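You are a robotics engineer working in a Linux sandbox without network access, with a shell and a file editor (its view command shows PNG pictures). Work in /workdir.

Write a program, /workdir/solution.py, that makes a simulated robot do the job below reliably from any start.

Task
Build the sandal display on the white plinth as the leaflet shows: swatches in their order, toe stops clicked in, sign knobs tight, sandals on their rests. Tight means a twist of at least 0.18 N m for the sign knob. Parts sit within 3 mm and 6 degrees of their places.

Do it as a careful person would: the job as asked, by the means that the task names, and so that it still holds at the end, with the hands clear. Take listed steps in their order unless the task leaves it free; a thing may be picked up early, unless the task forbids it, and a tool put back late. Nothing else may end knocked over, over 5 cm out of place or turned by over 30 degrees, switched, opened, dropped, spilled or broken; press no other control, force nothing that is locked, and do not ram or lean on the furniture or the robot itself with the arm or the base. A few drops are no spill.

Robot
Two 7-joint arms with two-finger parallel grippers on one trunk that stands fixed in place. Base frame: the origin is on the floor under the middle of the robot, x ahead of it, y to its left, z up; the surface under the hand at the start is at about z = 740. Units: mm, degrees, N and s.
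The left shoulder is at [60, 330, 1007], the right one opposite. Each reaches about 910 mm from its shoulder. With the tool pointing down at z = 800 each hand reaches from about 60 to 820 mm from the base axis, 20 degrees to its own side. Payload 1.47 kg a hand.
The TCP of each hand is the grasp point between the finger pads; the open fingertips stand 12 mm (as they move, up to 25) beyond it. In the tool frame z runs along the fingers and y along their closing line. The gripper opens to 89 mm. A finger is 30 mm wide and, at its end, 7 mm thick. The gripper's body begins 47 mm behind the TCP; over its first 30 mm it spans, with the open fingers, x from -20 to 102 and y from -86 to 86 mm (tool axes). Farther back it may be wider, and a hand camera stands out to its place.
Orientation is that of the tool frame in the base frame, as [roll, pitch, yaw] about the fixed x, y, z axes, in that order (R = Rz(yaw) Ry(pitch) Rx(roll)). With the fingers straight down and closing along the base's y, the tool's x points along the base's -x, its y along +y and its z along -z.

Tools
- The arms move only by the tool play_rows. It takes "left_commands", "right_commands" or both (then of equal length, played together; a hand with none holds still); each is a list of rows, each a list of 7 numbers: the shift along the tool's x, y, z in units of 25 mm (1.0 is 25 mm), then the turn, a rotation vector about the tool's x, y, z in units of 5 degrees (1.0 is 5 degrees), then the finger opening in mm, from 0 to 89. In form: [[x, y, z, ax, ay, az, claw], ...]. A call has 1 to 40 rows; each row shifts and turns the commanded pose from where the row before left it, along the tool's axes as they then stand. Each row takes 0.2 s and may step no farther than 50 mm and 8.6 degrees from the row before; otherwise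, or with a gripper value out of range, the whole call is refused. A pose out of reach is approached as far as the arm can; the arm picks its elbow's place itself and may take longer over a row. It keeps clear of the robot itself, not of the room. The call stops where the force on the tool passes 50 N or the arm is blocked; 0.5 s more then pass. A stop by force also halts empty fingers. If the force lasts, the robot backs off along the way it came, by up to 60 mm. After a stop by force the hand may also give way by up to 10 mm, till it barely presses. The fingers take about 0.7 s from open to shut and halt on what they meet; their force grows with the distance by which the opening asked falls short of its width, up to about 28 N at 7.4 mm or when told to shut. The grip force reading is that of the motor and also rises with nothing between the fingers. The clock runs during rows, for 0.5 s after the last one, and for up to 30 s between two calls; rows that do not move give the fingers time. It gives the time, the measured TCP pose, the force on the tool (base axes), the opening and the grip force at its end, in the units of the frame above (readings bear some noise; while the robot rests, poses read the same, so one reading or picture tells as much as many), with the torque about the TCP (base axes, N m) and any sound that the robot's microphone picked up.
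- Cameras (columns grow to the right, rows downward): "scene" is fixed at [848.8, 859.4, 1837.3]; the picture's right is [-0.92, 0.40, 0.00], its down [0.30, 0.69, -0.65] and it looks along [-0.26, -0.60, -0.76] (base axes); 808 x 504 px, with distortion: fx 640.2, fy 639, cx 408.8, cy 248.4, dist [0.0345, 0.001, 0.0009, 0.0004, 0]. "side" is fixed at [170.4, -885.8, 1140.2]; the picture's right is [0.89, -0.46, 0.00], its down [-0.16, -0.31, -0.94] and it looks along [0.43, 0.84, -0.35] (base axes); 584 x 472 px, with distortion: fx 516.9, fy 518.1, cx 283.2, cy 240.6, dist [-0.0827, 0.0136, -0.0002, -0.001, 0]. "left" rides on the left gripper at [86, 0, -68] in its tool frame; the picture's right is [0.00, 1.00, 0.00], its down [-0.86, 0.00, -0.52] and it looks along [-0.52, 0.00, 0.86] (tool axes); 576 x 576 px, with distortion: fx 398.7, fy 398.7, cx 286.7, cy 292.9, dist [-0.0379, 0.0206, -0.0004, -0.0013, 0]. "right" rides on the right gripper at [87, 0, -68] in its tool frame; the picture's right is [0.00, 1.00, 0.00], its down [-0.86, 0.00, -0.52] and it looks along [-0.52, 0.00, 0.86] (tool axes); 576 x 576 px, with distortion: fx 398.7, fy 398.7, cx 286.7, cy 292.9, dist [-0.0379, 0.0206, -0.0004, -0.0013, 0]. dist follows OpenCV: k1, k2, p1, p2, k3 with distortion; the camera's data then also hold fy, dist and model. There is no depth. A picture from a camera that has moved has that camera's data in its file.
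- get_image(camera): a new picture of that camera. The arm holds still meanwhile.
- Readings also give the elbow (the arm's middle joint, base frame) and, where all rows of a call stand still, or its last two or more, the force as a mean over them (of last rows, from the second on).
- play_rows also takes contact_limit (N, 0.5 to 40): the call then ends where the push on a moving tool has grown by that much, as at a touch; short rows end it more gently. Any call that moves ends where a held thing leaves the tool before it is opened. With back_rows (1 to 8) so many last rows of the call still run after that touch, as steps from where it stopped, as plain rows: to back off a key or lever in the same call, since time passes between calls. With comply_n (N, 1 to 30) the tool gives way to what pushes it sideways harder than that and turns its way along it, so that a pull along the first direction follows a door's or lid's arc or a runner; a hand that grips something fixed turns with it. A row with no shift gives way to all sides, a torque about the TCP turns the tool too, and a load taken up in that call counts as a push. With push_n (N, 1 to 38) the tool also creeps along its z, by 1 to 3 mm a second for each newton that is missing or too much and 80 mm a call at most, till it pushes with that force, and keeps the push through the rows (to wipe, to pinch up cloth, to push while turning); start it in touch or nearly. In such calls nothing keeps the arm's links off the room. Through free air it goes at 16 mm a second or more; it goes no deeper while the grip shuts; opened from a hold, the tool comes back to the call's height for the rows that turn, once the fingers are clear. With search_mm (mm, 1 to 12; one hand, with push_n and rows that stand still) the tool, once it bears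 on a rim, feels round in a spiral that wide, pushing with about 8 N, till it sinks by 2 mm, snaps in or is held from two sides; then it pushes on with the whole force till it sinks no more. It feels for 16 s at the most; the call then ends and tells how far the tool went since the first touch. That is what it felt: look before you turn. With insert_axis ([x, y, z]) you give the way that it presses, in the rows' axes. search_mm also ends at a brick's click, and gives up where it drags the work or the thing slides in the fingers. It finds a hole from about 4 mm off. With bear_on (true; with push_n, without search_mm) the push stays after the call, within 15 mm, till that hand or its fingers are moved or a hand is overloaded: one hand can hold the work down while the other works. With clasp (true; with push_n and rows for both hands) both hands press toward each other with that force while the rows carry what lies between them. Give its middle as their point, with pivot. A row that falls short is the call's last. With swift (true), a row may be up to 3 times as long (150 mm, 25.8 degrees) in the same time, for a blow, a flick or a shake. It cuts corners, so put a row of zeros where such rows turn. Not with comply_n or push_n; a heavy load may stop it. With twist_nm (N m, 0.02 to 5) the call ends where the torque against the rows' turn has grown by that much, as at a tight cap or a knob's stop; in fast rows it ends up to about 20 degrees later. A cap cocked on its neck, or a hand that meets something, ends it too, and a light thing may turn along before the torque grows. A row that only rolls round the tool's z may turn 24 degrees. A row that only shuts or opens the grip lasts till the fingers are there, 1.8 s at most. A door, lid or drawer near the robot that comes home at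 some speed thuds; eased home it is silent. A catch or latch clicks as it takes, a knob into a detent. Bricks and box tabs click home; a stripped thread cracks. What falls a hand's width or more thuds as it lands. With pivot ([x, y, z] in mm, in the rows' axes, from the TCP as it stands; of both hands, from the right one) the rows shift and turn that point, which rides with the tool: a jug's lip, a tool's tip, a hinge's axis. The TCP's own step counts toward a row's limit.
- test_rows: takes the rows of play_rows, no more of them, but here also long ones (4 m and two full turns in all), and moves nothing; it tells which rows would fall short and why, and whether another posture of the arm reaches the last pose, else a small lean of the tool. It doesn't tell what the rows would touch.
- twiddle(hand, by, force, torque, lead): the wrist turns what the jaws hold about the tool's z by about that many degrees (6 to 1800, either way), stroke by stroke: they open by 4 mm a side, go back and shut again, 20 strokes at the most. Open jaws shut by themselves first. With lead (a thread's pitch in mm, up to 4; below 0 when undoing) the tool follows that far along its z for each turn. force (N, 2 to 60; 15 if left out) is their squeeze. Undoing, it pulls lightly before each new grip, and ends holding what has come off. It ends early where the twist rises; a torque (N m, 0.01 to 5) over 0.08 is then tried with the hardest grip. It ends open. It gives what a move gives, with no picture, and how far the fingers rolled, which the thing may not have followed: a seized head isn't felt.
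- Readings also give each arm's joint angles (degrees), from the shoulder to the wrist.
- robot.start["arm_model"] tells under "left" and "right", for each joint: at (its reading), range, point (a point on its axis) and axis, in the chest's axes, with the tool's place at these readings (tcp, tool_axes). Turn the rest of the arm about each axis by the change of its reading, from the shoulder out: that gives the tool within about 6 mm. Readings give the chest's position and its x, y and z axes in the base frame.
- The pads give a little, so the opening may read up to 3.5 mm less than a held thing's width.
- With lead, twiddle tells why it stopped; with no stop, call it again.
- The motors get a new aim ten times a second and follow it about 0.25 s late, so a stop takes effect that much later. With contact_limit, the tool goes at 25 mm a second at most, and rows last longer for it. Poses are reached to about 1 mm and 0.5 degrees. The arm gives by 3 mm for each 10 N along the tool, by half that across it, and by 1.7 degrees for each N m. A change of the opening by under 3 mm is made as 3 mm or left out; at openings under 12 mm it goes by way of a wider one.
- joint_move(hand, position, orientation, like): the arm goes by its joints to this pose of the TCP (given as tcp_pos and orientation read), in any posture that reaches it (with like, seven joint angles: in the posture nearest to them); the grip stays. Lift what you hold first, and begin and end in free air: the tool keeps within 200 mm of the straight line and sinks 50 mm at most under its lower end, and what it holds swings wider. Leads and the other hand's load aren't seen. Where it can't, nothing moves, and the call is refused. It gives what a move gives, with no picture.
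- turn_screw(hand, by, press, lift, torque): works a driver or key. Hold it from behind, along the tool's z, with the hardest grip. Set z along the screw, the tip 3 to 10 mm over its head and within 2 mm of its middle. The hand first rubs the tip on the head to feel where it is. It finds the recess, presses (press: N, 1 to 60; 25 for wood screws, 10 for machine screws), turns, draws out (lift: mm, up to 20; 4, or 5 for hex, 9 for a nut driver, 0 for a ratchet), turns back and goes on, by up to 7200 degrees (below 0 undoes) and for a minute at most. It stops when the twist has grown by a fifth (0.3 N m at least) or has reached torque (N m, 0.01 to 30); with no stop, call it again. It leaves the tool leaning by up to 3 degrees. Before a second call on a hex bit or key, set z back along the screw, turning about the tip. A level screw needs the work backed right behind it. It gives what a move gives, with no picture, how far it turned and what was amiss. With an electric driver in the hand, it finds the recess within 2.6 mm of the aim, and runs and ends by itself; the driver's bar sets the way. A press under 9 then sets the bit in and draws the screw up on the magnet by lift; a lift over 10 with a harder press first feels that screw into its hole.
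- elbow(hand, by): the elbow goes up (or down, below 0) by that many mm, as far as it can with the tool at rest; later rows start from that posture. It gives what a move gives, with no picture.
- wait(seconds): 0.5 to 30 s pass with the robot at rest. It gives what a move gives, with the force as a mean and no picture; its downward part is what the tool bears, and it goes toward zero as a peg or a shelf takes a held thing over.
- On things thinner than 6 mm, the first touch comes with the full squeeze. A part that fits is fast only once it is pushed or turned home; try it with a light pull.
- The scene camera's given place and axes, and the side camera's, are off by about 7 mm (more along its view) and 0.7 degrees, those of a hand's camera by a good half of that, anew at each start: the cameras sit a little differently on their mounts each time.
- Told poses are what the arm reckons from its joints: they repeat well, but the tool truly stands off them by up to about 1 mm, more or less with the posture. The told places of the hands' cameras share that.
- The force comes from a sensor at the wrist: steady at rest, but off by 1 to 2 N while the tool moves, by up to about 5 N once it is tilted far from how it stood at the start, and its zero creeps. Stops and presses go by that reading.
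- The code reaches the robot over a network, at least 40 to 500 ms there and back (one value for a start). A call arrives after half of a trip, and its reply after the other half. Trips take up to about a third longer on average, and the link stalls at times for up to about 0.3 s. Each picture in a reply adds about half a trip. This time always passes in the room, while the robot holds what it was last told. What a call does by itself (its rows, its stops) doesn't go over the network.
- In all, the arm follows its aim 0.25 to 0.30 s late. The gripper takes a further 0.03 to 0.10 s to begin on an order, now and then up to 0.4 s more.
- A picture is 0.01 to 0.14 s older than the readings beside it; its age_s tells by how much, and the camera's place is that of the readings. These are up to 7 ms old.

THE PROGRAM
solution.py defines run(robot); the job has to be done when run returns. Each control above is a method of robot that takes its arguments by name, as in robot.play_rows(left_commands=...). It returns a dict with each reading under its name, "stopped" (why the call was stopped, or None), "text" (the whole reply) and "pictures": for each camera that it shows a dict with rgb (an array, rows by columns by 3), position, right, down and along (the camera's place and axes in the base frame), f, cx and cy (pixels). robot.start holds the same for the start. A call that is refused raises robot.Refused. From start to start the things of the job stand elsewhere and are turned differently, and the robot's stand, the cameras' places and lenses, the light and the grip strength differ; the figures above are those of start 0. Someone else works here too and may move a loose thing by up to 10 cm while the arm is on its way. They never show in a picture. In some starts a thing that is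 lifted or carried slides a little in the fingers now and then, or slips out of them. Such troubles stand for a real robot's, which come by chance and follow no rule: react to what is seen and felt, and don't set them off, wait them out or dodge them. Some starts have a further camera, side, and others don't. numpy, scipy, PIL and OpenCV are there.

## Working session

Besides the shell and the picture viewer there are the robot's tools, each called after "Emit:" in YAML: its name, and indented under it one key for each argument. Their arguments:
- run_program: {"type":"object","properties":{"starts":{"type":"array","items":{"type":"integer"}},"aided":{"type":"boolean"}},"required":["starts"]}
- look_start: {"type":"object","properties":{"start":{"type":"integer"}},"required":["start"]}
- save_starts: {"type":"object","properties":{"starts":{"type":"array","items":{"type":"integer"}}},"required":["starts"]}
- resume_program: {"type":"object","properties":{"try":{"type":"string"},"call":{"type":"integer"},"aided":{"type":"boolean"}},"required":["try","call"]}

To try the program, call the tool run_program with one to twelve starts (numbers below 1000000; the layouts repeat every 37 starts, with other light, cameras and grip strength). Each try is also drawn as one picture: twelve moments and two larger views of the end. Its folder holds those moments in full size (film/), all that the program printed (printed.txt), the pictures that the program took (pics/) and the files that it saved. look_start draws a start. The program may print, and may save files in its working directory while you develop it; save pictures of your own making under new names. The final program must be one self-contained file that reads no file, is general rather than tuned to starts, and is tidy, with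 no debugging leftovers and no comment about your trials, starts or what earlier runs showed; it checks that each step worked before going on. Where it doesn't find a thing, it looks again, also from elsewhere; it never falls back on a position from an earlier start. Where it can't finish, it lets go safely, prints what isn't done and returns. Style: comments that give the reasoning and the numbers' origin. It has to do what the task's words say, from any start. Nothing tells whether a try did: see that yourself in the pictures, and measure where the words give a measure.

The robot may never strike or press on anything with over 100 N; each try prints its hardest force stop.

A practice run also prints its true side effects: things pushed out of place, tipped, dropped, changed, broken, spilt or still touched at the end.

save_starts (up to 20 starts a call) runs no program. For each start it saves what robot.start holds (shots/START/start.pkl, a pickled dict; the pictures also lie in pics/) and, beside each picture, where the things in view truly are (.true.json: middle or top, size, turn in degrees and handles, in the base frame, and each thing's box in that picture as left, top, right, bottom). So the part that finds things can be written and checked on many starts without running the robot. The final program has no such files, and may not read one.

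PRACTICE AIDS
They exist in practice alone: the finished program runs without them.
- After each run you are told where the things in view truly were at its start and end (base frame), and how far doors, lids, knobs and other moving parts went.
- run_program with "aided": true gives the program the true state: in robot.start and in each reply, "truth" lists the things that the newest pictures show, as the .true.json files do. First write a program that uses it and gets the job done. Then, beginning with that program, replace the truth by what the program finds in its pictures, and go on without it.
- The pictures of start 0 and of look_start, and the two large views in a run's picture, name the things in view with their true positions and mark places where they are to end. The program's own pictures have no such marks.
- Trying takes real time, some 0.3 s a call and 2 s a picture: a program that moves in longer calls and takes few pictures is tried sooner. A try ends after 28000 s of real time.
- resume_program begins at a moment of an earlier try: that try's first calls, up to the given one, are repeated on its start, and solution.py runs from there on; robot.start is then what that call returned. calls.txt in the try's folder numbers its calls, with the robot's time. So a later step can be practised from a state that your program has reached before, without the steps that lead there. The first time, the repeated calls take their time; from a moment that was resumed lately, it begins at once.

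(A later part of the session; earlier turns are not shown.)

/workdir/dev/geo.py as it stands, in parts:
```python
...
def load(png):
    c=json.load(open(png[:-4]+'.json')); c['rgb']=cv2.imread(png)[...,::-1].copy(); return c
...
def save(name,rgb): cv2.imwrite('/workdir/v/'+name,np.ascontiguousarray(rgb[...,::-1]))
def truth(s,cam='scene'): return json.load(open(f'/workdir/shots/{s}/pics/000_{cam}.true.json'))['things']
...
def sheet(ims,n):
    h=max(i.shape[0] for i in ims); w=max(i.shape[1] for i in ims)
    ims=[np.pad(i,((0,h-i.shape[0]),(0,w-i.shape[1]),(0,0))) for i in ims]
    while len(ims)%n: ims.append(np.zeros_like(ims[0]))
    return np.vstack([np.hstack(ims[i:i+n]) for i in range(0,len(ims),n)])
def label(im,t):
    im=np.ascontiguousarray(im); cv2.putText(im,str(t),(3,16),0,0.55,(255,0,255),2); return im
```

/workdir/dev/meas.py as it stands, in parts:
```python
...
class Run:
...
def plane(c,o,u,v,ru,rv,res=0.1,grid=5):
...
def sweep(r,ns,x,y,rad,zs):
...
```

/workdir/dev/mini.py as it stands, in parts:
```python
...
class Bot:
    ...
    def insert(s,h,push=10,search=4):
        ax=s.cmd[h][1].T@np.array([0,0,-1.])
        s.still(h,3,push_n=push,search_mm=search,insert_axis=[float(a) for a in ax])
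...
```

View /workdir/v/a.png

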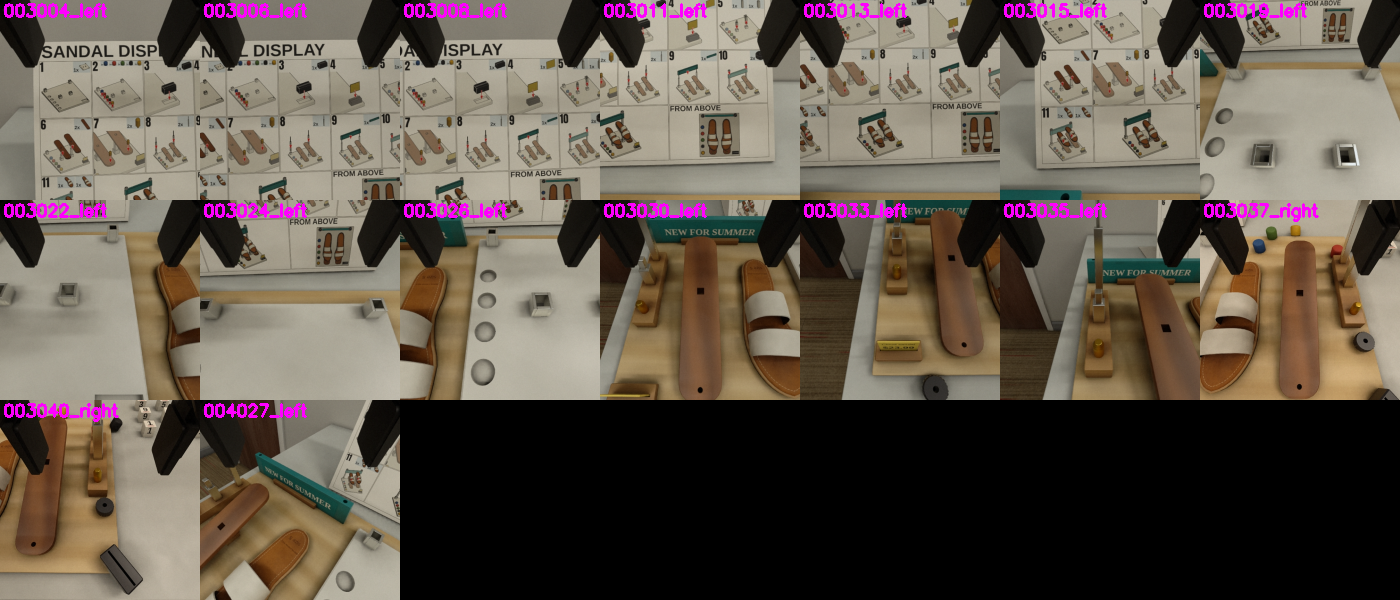

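```bash
cd /workdir; python -c "
import sys; sys.path.insert(0,'dev')
from geo import *
a=load('runs/003_start0/pics/011_left.png')['rgb'][::-1,::-1]
b=load('runs/003_start0/pics/015_left.png')['rgb'][::-1,::-1]
A=cv2.resize(a[300:470,260:430],None,fx=5,fy=5,interpolation=cv2.INTER_CUBIC)
B=cv2.resize(b[290:460,300:470],None,fx=5,fy=5,interpolation=cv2.INTER_CUBIC)
save('a.png',np.hstack([A,B]))
"
```

```text
(no output)
```

View /workdir/v/a.png

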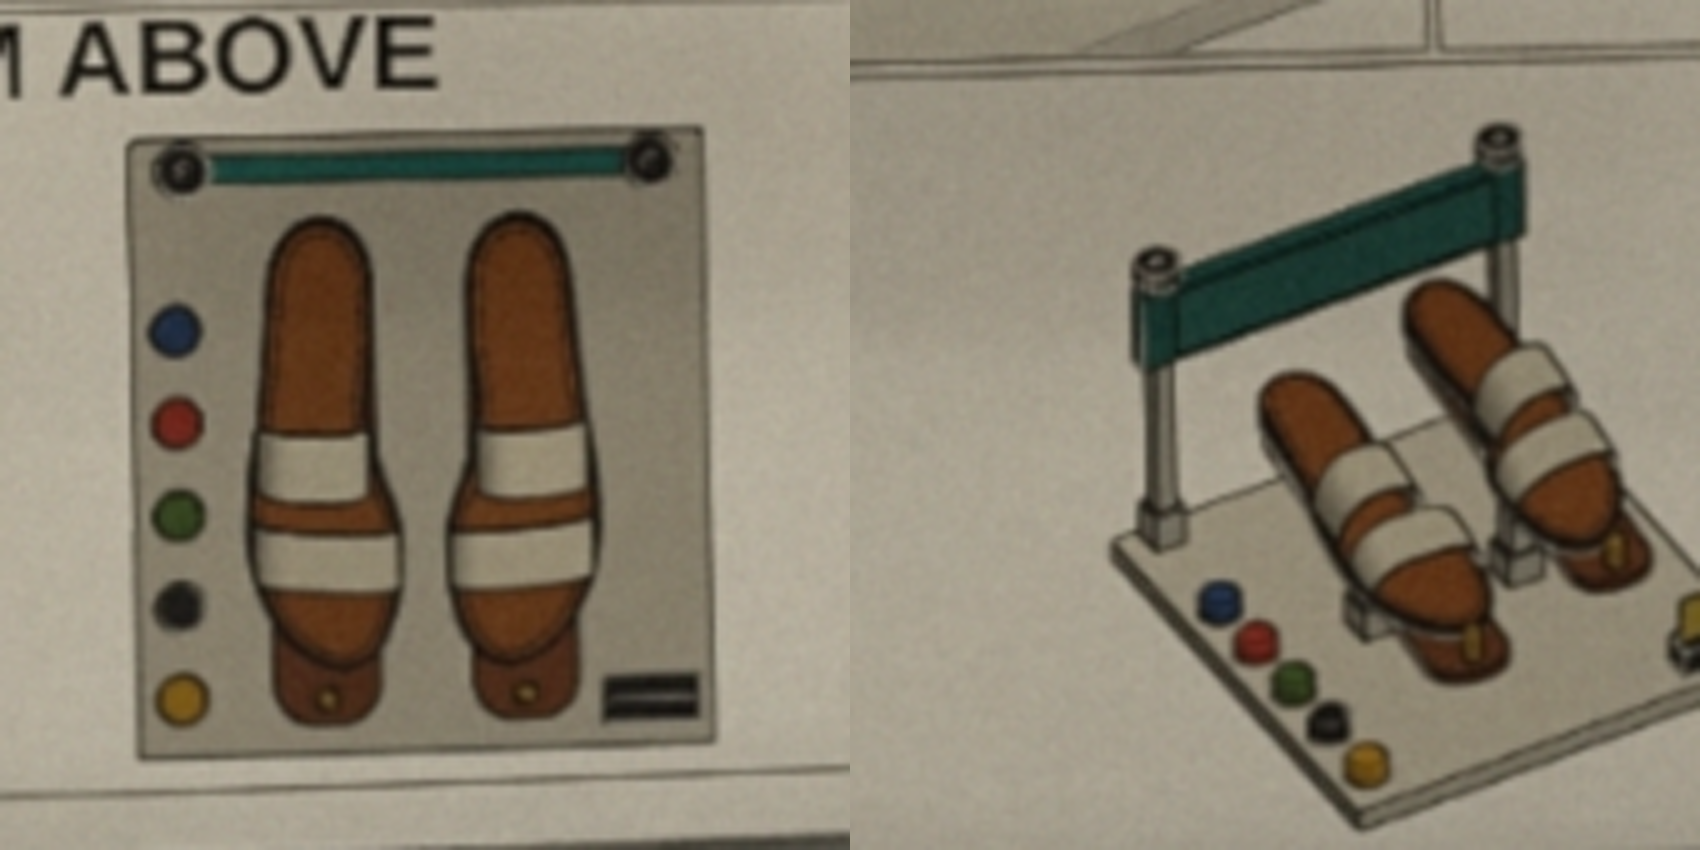

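```bash
cd /workdir; cat > /tmp/a.py <<'E'
import sys; sys.path.insert(0,'dev')
from geo import *
a=load('runs/003_start0/pics/011_left.png')['rgb'][::-1,::-1]
src=np.float32([[128,141],[702,128],[716,742],[140,759]])
src=(src+0.5)/5-0.5+[260,300]
S=4
dst=np.float32([[0,0],[290,0],[290,310],[0,310]])*S+40
H=cv2.getPerspectiveTransform(src.astype(np.float32),dst)
im=cv2.warpPerspective(np.ascontiguousarray(a),H,(290*S+80,310*S+80),flags=cv2.INTER_CUBIC)
im=np.clip(im*1.5,0,255).astype(np.uint8)
for x in range(-150,151,10):
    r=int(40+(155-x)*S); im[r,::5]=(0,0,255); cv2.putText(im,str(x),(0,r),0,0.4,(0,0,255),1)
for y in range(-140,141,10):
    c=int(40+(145-y)*S); im[::5,c]=(0,0,255); cv2.putText(im,str(y),(c-10,12),0,0.35,(0,0,255),1)
save('a.png',im)
E
python /tmp/a.py
```

```text
(no output)
```

View /workdir/v/a.png

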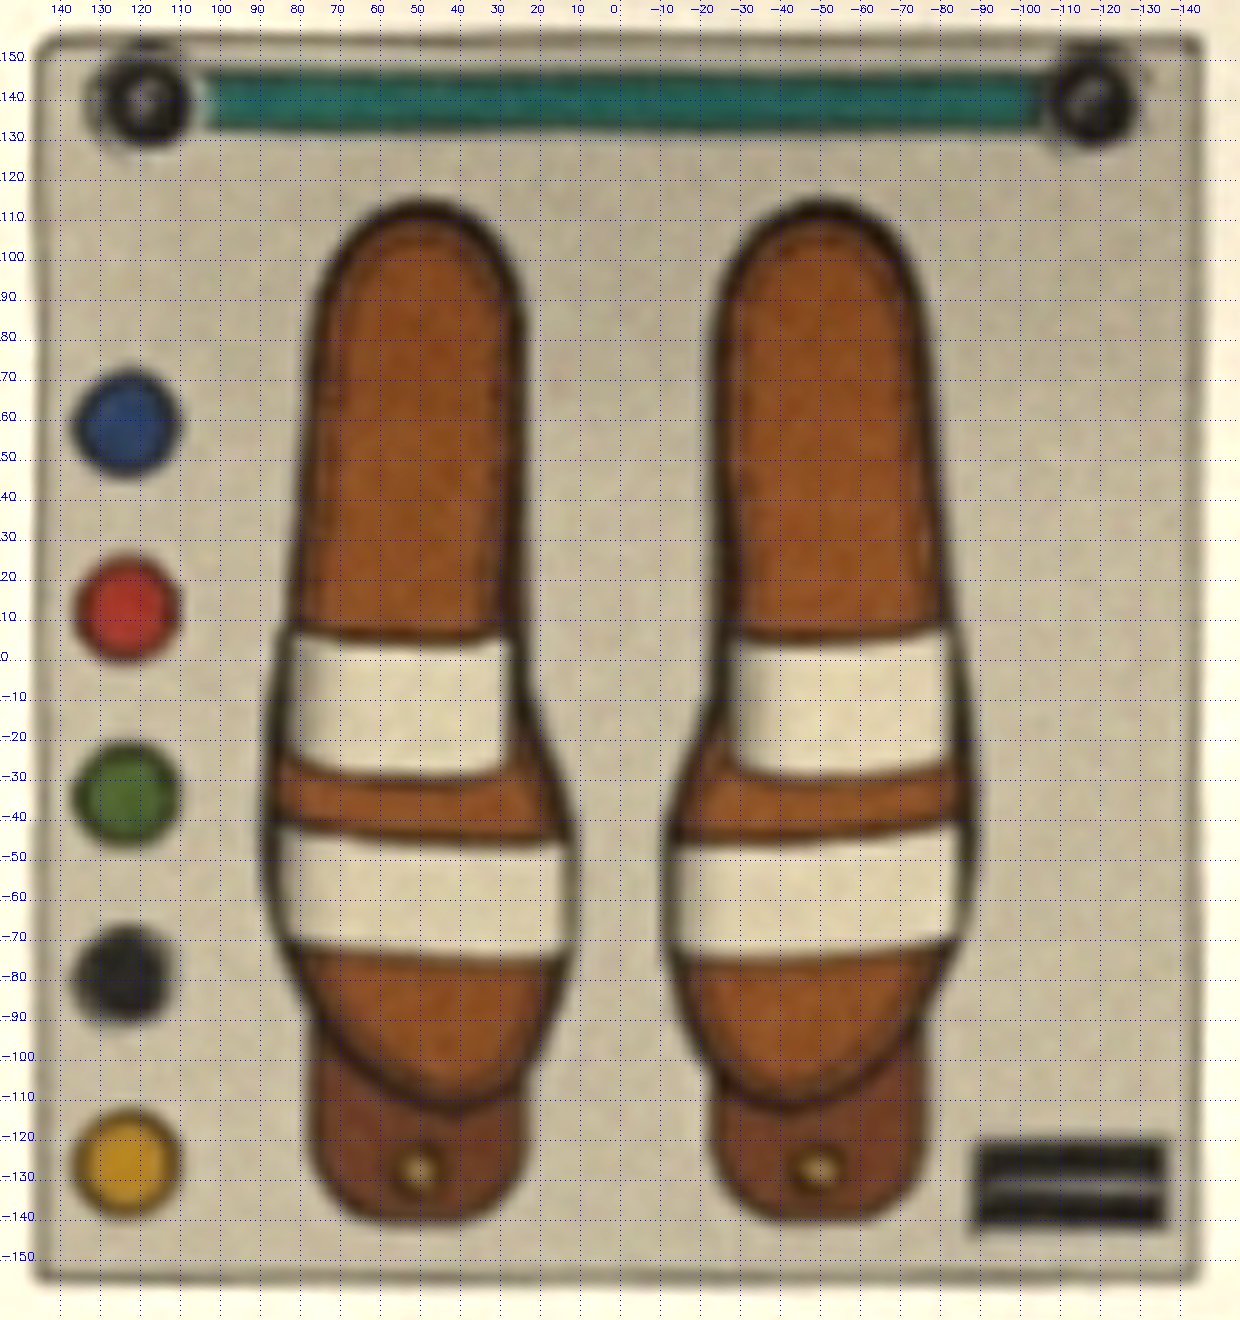

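```bash
cd /workdir; cat > /tmp/a.py <<'E'
import sys; sys.path.insert(0,'dev')
from geo import *
for s in range(37):
    T={}
    for cam in ('scene','side','left','right'):
        try:
            for t in truth(s,cam): T[(t['name'],tuple(t['centre']))]=t
        except FileNotFoundError: pass
    T=list(T.values())
    p=[t for t in T if t['name']=='short post'][0]['centre']; ox,oy=p[0]-565,p[1]-405
    out=[]
    for t in T:
        c=np.array(t['centre'])-[545+ox,-5+oy,0]; n=t['name']
        if 'swatch' in n: out.append('%s(%d,%d%s)'%(n[:3],c[0],c[1],'' if t['tilt']<3 else ' T%d'%t['tilt']))
        elif 'holder' in n: out.append('H(%d,%d y%d T%d)'%(c[0],c[1],t['yaw'],t['tilt']))
        else:
            nom={'display ticket':[(-142,407,-90,3)],'short post':[(20,410,90,0)],'long post':[(20,-410,90,0)],'sign pole':[(75,410,90,0),(75,-410,90,0)],'shoe rest':[(-31,325,180,3),(-31,-325,180,3)],'chalk two-strap sandal':[(-30,221,180,0),(-30,-220,180,0)],'display sign':[(158,305,-90,0)]}.get(n)
            if nom is None: out.append('??'+n); continue
            if not any(np.hypot(c[0]-a,c[1]-b)<3 and abs((t['yaw']-y+180)%360-180)<3 and abs(t['tilt']-tt)<3 for a,b,y,tt in nom): out.append('*%s(%d,%d,%d y%d T%d)'%(n.split()[-1],c[0],c[1],c[2],t['yaw'],t['tilt']))
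    print(s,'o',int(ox),int(oy),' '.join(out))
E
python /tmp/a.py
```

```text
0 o 0 0 yel(203,-313 T27) bla(152,-453 T28) gre(184,-254) red(116,-407) blu(135,-231) H(-165,-438 y-142 T0)
1 o 0 -50 yel(125,-412) bla(119,-320) gre(176,-223) red(216,-436 T90) blu(204,-382) H(-184,-366 y87 T0)
2 o -100 50 yel(176,-310) bla(158,-358) gre(122,-196) red(89,-455) blu(-35,-463 T90) H(-143,-405 y-90 T0)
3 o -50 0 yel(167,-233) bla(141,-415) gre(203,-318 T28) red(70,-454) blu(151,-278) H(2,-461 y-25 T29)
4 o -50 100 yel(158,-190) bla(225,-243 T90) gre(203,-400 T26) red(132,-412) blu(180,-453) H(-143,-405 y-90 T0) *sandal(-64,-206,774 y-1 T0) *sign(219,311,752 y-89 T100)
5 o -100 50 yel(158,-190) bla(218,-386 T90) gre(134,-336) red(203,-250 T27) blu(220,-306 T90) H(-151,-393 y127 T0)
6 o 50 0 yel(136,-203) bla(216,-243 T90) gre(119,-422) red(189,-410) blu(158,-302) H(-120,-431 y-118 T0) *sandal(-46,-229,774 y-173 T0) *sign(125,332,777 y85 T0)
7 o -50 50 yel(171,-242) bla(212,-293 T90) gre(109,-425) red(222,-418 T90) blu(114,-185) H(-94,-475 y2 T90)
8 o -50 100 yel(117,-186) bla(203,-360) gre(134,-412) red(162,-174) blu(158,-302) H(-88,-404 y179 T0) *sandal(-2,212,774 y-4 T0)
9 o 0 100 yel(158,-190) bla(203,-442) gre(182,-242) red(127,-355) blu(125,-235) H(-143,-422 y-33 T0) *sandal(-69,-227,774 y175 T0)
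10 o 50 50 yel(185,65) bla(204,-432) gre(158,-246) red(-116,-454) blu(182,-300) H(20,-473 y-9 T90) *sandal(-68,-227,774 y-176 T0)
11 o 50 -50 yel(167,-199) bla(203,-323) gre(130,-419) red(-92,-478) blu(121,-330) H(78,-455 y93 T14)
12 o -100 0 yel(123,-426) bla(176,-259) gre(115,-254) red(203,-317 T28) blu(187,-417) H(-143,-405 y-90 T0) *sandal(-64,216,774 y171 T0)
13 o 50 100 yel(111,-473 T90) bla(166,-335) gre(202,-279 T29) red(224,-441 T90) blu(123,-190) H(-152,-391 y29 T0)
14 o 0 100 yel(158,-190) bla(-130,-176) gre(172,-313) red(202,-453) blu(-78,-422) H(-155,-425 y17 T0) *sandal(-32,-244,774 y1 T0)
15 o 0 -50 yel(186,-166) bla(44,-454 T26) gre(165,-345) red(159,-233) blu(112,-240) H(-134,-393 y110 T0)
16 o 50 50 yel(186,-135) bla(204,-317) gre(158,-246) red(221,-378 T90) blu(143,-331) H(-158,-459 y177 T90) *sandal(-1,-210,774 y-180 T0)
17 o 50 -50 yel(158,-190) bla(-72,-429) gre(131,-260) red(197,-453) blu(282,-303) H(-150,-451 y-123 T15)
18 o 0 0 yel(-19,-470 T90) bla(151,-319) gre(131,-248) red(132,-385) blu(204,-243) H(-172,-454 y-29 T0) *sandal(-57,-230,774 y3 T0) *sign(207,358,776 y129 T5)
19 o 50 -100 yel(158,-190) bla(114,-453) gre(113,-217) red(188,-427) blu(158,-302) H(-105,-395 y113 T0)
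20 o 0 -50 yel(185,-13) bla(158,-358) gre(131,-246) red(136,-438) blu(194,-452 T27) H(-146,-471 y-170 T90) *sandal(-13,224,774 y172 T0)
21 o -50 50 yel(183,-27) bla(-78,-467 T90) gre(121,-247) red(204,-338) blu(175,-182) H(-143,-405 y-90 T0)
22 o -100 100 yel(158,-190) bla(125,-348) gre(177,-454) red(187,-294) blu(-40,-471) H(-143,-405 y-90 T0)
23 o 50 -100 yel(117,-193) bla(123,-410) gre(227,-278 T90) red(173,-178) blu(186,-340) H(-99,-390 y30 T0)
24 o 0 0 yel(136,-174) bla(188,-388) gre(147,-254) red(121,-426) blu(158,-302) H(-128,-471 y178 T90)
25 o 0 100 yel(185,105) bla(158,-358) gre(122,-201) red(176,-399) blu(158,-302) H(-176,-419 y9 T19)
26 o 50 50 yel(118,-191) bla(-82,-395) gre(204,-445 T23) red(205,-309 T20) blu(189,-362) H(-163,-426 y-125 T0)
27 o -50 50 yel(131,-296) bla(123,-384) gre(202,-242 T28) red(126,-472 T90) blu(205,-288) H(-162,-466 y155 T90)
28 o 0 -50 yel(151,-218) bla(204,-400) gre(143,-354) red(68,-455) blu(206,-338 T19) H(-161,-429 y68 T0) *rest(-63,-351,772 y-176 T7)
29 o 0 -50 yel(205,-336) bla(115,-234) gre(158,-246) red(172,-430) blu(167,-184) H(-143,-405 y-90 T0)
30 o 50 50 yel(184,-279) bla(115,-402) gre(164,-233) red(25,-455) blu(130,-285) H(-59,-467 y-180 T90) *sandal(-22,-220,774 y171 T0)
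31 o 0 -100 yel(152,-329) bla(205,-325 T23) gre(219,-434 T90) red(204,-379) blu(182,-97) H(-170,-468 y-20 T90) *sandal(-40,204,774 y-1 T0) *sandal(3,-231,774 y7 T0)
32 o 50 50 yel(158,-190) bla(112,-420) gre(133,-365) red(203,-248 T27) blu(210,-347 T90) H(219,-442 y-112 T90)
33 o 50 -50 yel(131,-452 T29) bla(141,-401) gre(220,-252 T90) red(192,-454) blu(-11,-453 T27) H(-164,-439 y-122 T0) *sandal(-47,-214,774 y-174 T0)
34 o 0 0 yel(82,-453 T27) bla(205,-330) gre(114,-175) red(132,-397) blu(149,-298) H(-151,-466 y4 T90) *sign(127,316,777 y89 T0)
35 o 50 -50 yel(130,-188) bla(146,-242) gre(204,-291) red(112,-403) blu(158,-302) H(-39,-469 y179 T90)
36 o 0 -100 yel(177,-178) bla(4,-454) gre(173,-258) red(153,-385) blu(131,-262) H(-186,-416 y-96 T0) *rest(-62,330,773 y174 T0)
```

```bash
mkdir -p /workdir/src; cd /workdir; cat > src/a_geometry.py <<'E'
import time

import cv2
import numpy as np
from scipy.spatial import ConvexHull
from scipy.spatial.transform import Rotation

# ----------------------------------------------------------------------------------------------
# Geometry. Poses are 4x4 matrices in mm; most helpers also take stacks of them.
# ----------------------------------------------------------------------------------------------

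X, Y, Z = np.eye(3)


def unit(v):
    v = np.asarray(v, float)
    return v / np.maximum(np.linalg.norm(v, axis=-1, keepdims=True), 1e-9)


def wrap(degrees):
    return (degrees + 180.0) % 360.0 - 180.0


def angle(a, b):
    return np.degrees(np.arccos(np.clip((unit(a) * unit(b)).sum(-1), -1, 1)))


def spin(vector):
    """Rotation matrix of a rotation vector in degrees."""
    return Rotation.from_rotvec(np.asarray(vector, float), degrees=True).as_matrix()


def spin_of(R):
    return Rotation.from_matrix(R).as_rotvec(degrees=True)


def pose(p=(0, 0, 0), R=np.eye(3)):
    p, R = np.asarray(p, float), np.asarray(R, float)
    T = np.zeros(np.broadcast_shapes(p.shape[:-1], R.shape[:-2]) + (4, 4))
    T[..., :3, :3], T[..., :3, 3], T[..., 3, 3] = R, p, 1
    return T


def inverse(T):
    return np.linalg.inv(T)


def apply(T, points):
    return np.asarray(points, float) @ T[:3, :3].T + T[:3, 3]


def shifted(T, by):
    return pose(T[..., :3, 3] + by, T[..., :3, :3])


def turned(T, R, about):
    """T after the rotation R about a point, both given in the base frame."""
    return pose(about + R @ (T[:3, 3] - about), R @ T[:3, :3])


def swing(a, b):
    """Rotation vector of the shortest turn that takes direction a to direction b."""
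    return unit(np.cross(a, b)) * np.asarray(angle(a, b))[..., None]


def yaw_of(T):
    return np.degrees(np.arctan2(T[..., 1, 0], T[..., 0, 0]))


def box(x, y, z, frame=np.eye(4)):
    """A list of one box, from its ranges in a frame. A box is 5 rows: middle, half sizes, axes."""
    limits = np.sort(np.array([x, y, z], float), axis=1)
    half = (limits[:, 1] - limits[:, 0]) / 2
    return np.array([[apply(frame, limits.mean(1)), half, *frame[:3, :3].T]])


def drum(radius, z):
    """Four boxes whose union is the octagon round an upright cylinder."""
    side = radius * np.tan(np.pi / 8)
    return np.vstack([box((-radius, radius), (-side, side), z, pose(R=spin(Z * a)))
                      for a in (0, 45, 90, 135)])


def moved(boxes, T):
    """The boxes at pose T; a stack of n poses gives n lists."""
    out = boxes @ np.swapaxes(T[..., None, :3, :3], -1, -2)
    out[..., 0, :] += T[..., None, :3, 3]
    out[..., 1, :] = boxes[:, 1]
    return out


def grown(boxes, by):
    out = boxes.copy()
    out[..., 1, :] = np.maximum(out[..., 1, :] + by, 0.05)
    return out


def corners(boxes):
    signs = np.array([[x, y, z] for x in (-1, 1) for y in (-1, 1) for z in (-1, 1)])
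    return boxes[:, None, 0] + (signs * boxes[:, None, 1]) @ boxes[:, 2:]


def box_gaps(a, b):
    """Gap between paired boxes by their 15 separating axes; below 0 they overlap."""
    R = a[:, 2:] @ np.swapaxes(b[:, 2:], 1, 2)
    t = np.einsum('nij,nj->ni', a[:, 2:], b[:, 0] - a[:, 0])
    size, ha, hb = np.abs(R), a[:, 1], b[:, 1]
    faces_a = np.abs(t) - ha - np.einsum('nij,nj->ni', size, hb)
    faces_b = np.abs(np.einsum('nij,ni->nj', R, t)) - hb - np.einsum('nij,ni->nj', size, ha)
    i, j = [1, 2, 0], [2, 0, 1]
    edges = (np.abs(t[:, j, None] * R[:, i] - t[:, i, None] * R[:, j])
             - ha[:, i, None] * size[:, j] - ha[:, j, None] * size[:, i]
             - hb[:, None, i] * size[:, :, j] - hb[:, None, j] * size[:, :, i])
    sine = np.sqrt(np.maximum(1 - R * R, 1e-9))
    edges = np.where(sine > 0.05, edges / sine, -np.inf)
    return np.maximum(np.maximum(faces_a.max(1), faces_b.max(1)), edges.max((1, 2)))


def clearance(movers, obstacles, cap=25.0):
    """For each of n lists of boxes, its least gap to the obstacles, counted up to cap."""
    out = np.full(len(movers), float(cap))
    if not len(movers) or not len(obstacles):
        return out
    flat = movers.reshape(-1, 5, 3)
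    span, reach = (np.einsum('ni,nij->nj', b[:, 1], np.abs(b[:, 2:])) for b in (flat, obstacles))
    near = np.ones((len(flat), len(obstacles)), bool)
    for k in range(3):
        near &= np.abs(flat[:, None, 0, k] - obstacles[:, 0, k]) < span[:, None, k] + reach[:, k] + cap
    i, j = np.nonzero(near)
    for at in range(0, len(i), 50000):
        part = slice(at, at + 50000)
        np.minimum.at(out, i[part] // movers.shape[1], box_gaps(flat[i[part]], obstacles[j[part]]))
    return out


def ray_lengths(origins, directions, boxes):
    """How many times its direction vector each ray runs till it meets a box (inf if never)."""
    if not len(boxes):
        return np.full(len(directions), np.inf)
    axes = boxes[:, 2:].reshape(-1, 3).T
    start = (np.atleast_2d(origins) @ axes).reshape(-1, len(boxes), 3)
    start = start - np.einsum('kij,kj->ki', boxes[:, 2:], boxes[:, 0])
    step = (directions @ axes).reshape(-1, len(boxes), 3)
    step = np.where(np.abs(step) < 1e-9, 1e-9, step)
    middle, half = -start / step, boxes[:, 1] / np.abs(step)
    enter, leave = (middle - half).max(2), (middle + half).min(2)
    return np.where((enter < leave) & (leave > 0), np.maximum(enter, 0), np.inf).min(1)

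E
grep -h "TRUE" runs/009_start0/printed.txt runs/010_start0/printed.txt runs/013_start0/printed.txt runs/017_start0/printed.txt | sort | uniq | head -40; grep -h -i "would\|every row" runs/*/printed.txt | cut -c1-420 | sort | uniq | awk 'NR%6==1' | head -12
```

```text
   TRUE display sign [683.0, -5.0, 1005.0] -90.0 0 [976.0, 1033.0]
   TRUE display sign [683.0, -5.0, 1035.0] -90.0 0 [1006.0, 1063.0]
   TRUE display sign [683.0, -6.0, 975.0] -90.0 0 [946.0, 1003.0]
   TRUE display sign [703.0, 301.0, 838.0] -90.0 0 [809.0, 866.0]
   TRUE long post [543.0, -55.0, 817.0] 90.0 2 [765.0, 868.0]
   TRUE long post [544.0, -55.0, 817.0] 90.0 2 [765.0, 868.0]
   TRUE long post [545.0, -55.0, 816.0] 90.0 0 [765.0, 868.0]
   TRUE shoe rest [514.0, -330.0, 781.0] -180.0 4 [749.0, 812.0]
   TRUE shoe rest [515.0, -53.0, 866.0] 180.0 15 [813.0, 920.0]
   TRUE shoe rest [517.0, 44.0, 836.0] -180.0 16 [780.0, 892.0]
   TRUE shoe rest [519.0, -54.0, 868.0] -180.0 9 [827.0, 909.0]
   TRUE shoe rest [521.0, -54.0, 869.0] -180.0 5 [835.0, 903.0]
   TRUE shoe rest [521.0, -55.0, 869.0] -180.0 5 [835.0, 903.0]
   TRUE shoe rest [521.0, 45.0, 838.0] -180.0 8 [797.0, 879.0]
   TRUE shoe rest [522.0, 45.0, 839.0] -180.0 5 [805.0, 873.0]
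   TRUE shoe rest [522.0, 45.0, 839.0] -180.0 6 [804.0, 875.0]
   TRUE shoe rest [525.0, -54.0, 870.0] -180.0 0 [846.0, 894.0]
   TRUE shoe rest [526.0, 45.0, 840.0] -180.0 0 [817.0, 864.0]
   TRUE short post [544.0, 45.0, 802.0] 90.0 2 [765.0, 839.0]
   TRUE sign pole [619.0, 406.0, 893.0] 90.0 0 [791.0, 996.0]
   TRUE sign pole [620.0, -415.0, 853.0] 90.0 0 [751.0, 956.0]
   TRUE sign pole [620.0, -416.0, 894.0] 90.0 0 [792.0, 997.0]
   TRUE sign pole [682.0, 114.0, 893.0] 90.0 0 [791.0, 996.0]
   TRUE sign pole [683.0, -123.0, 908.0] 90.0 0 [806.0, 1011.0]
   TRUE sign pole [683.0, 113.0, 908.0] 90.0 0 [805.0, 1010.0]
   TRUE sign pole [684.0, -123.0, 867.0] 90.0 0 [765.0, 970.0]
   TRUE sign pole [684.0, 113.0, 867.0] 90.0 0 [765.0, 970.0]
   TRUE sign pole [685.0, 112.0, 868.0] 90.0 1 [765.0, 970.0]
l to [ 360.3  -64.6 1100. ] at [363.0, -66.6, 1090.4] [-177.3, 59.0, 137.7] F [-0.3, -0.5, -0.7] T [0.0, -0.02, -0.02] w 88.4 t 732.8  ['left hand out of reach, approached as far as the arm can: row 4 (row 4: the arm would meet the other arm; short by 11.0 mm and 0.0 degrees)']
{'stopped': None, 'text': 'left hand would fall short: row 4, 5 (row 4: joint 7 at its end (1 is at the shoulder); short by 2.0 mm and 3.0 degrees; another posture of the arm reaches the last pose)', 'left hand would fall short': 'row 4, 5 (row 4: joint 7 at its end (1 is at the shoulder); short by 2.0 mm and 3.0 degrees; another posture of the arm reaches the last pose)', 'truth': [{'name': 'yellow leather swatch', 
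```

```bash
cd /workdir; cat > /tmp/a.py <<'E'
import sys; sys.path.insert(0,'dev')
from meas import *
r=Run('020','005')
ims=[]
for n in (390,394,397,402):
    c=r(n); ims.append(label(c['rgb'].copy(),n))
save('a.png',sheet(ims,2))
E
python /tmp/a.py
```

```text
(no output)
```

View /workdir/v/a.png

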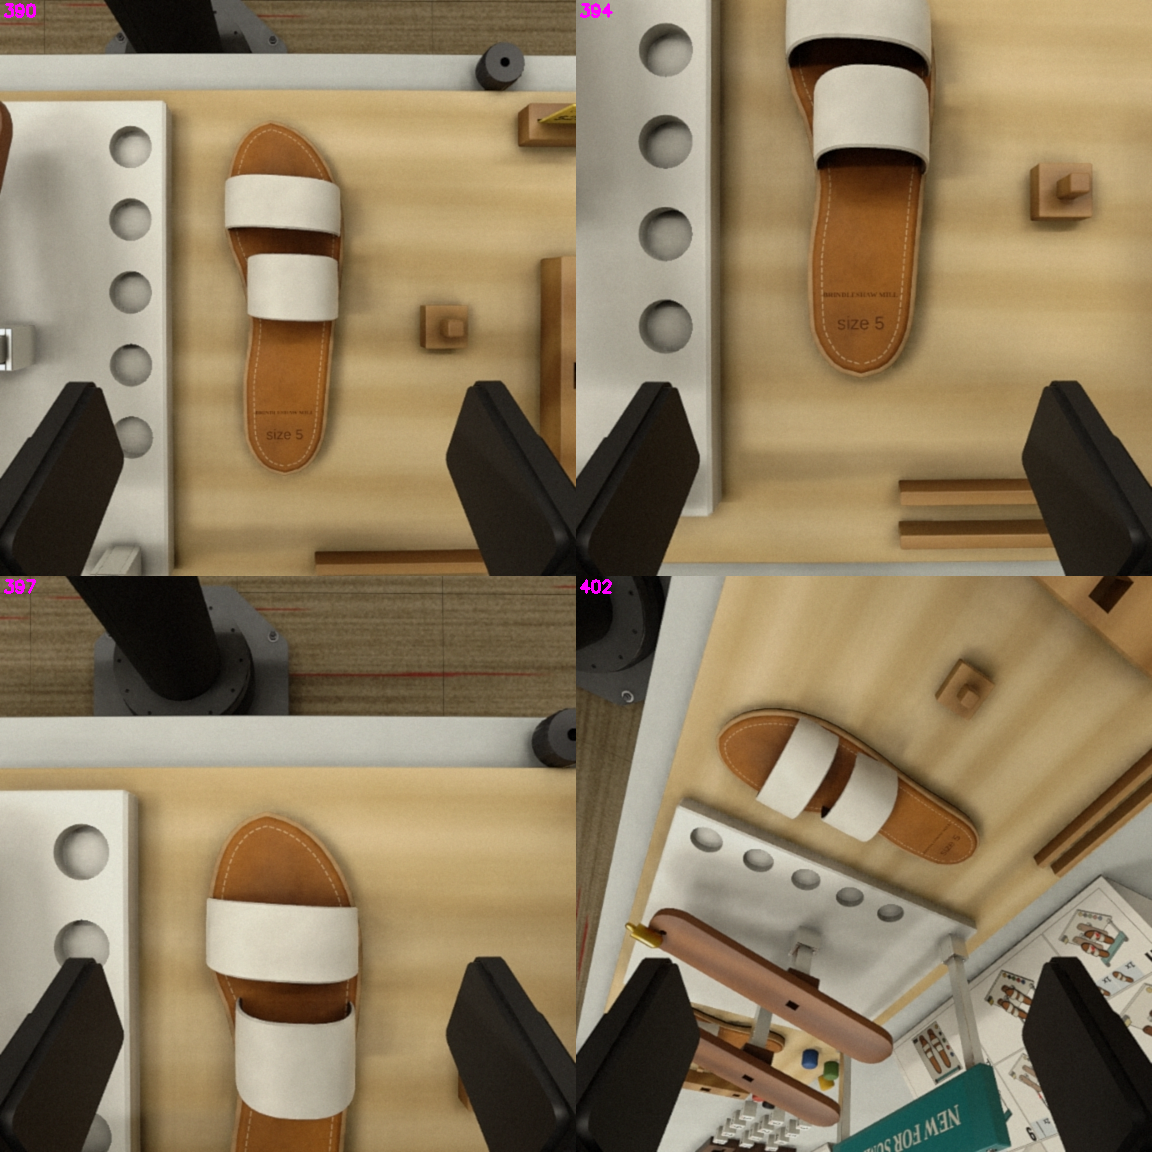

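```bash
cd /workdir; cat > /tmp/a.py <<'E'
import sys; sys.path.insert(0,'dev')
from meas import *
r=Run('020','005')
ims=[]
def tp(c,z): return plane(c,[515,216,z],[1,0,0],[0,1,0],(-125,125),(-50,50),0.14,10)
for z in (757,763):
  ims.append(tp(r(390),z))
ims.append(tp(r(394),763));
save('a.png',np.vstack(ims))
for zs in [(430,216),(450,216),(590,216),(610,216),(560,216),(463,216),(520,216)]:
    print(zs,sweep(r,(390,394,397,402) if zs[0]>500 else (390,397,402),zs[0],zs[1],20,np.arange(750,805,1.)) if zs[0]<550 else sweep(r,(390,394,402),zs[0],zs[1],20,np.arange(750,780,.5)))
E
python /tmp/a.py
```

```text
(430, 216) (781.0, 0.96)
(450, 216) (782.0, 0.99)
(590, 216) (765.0, 0.96)
(610, 216) (764.0, 0.94)
(560, 216) (769.0, 0.89)
(463, 216) (787.0, 0.98)
(520, 216) (798.0, 0.95)
```

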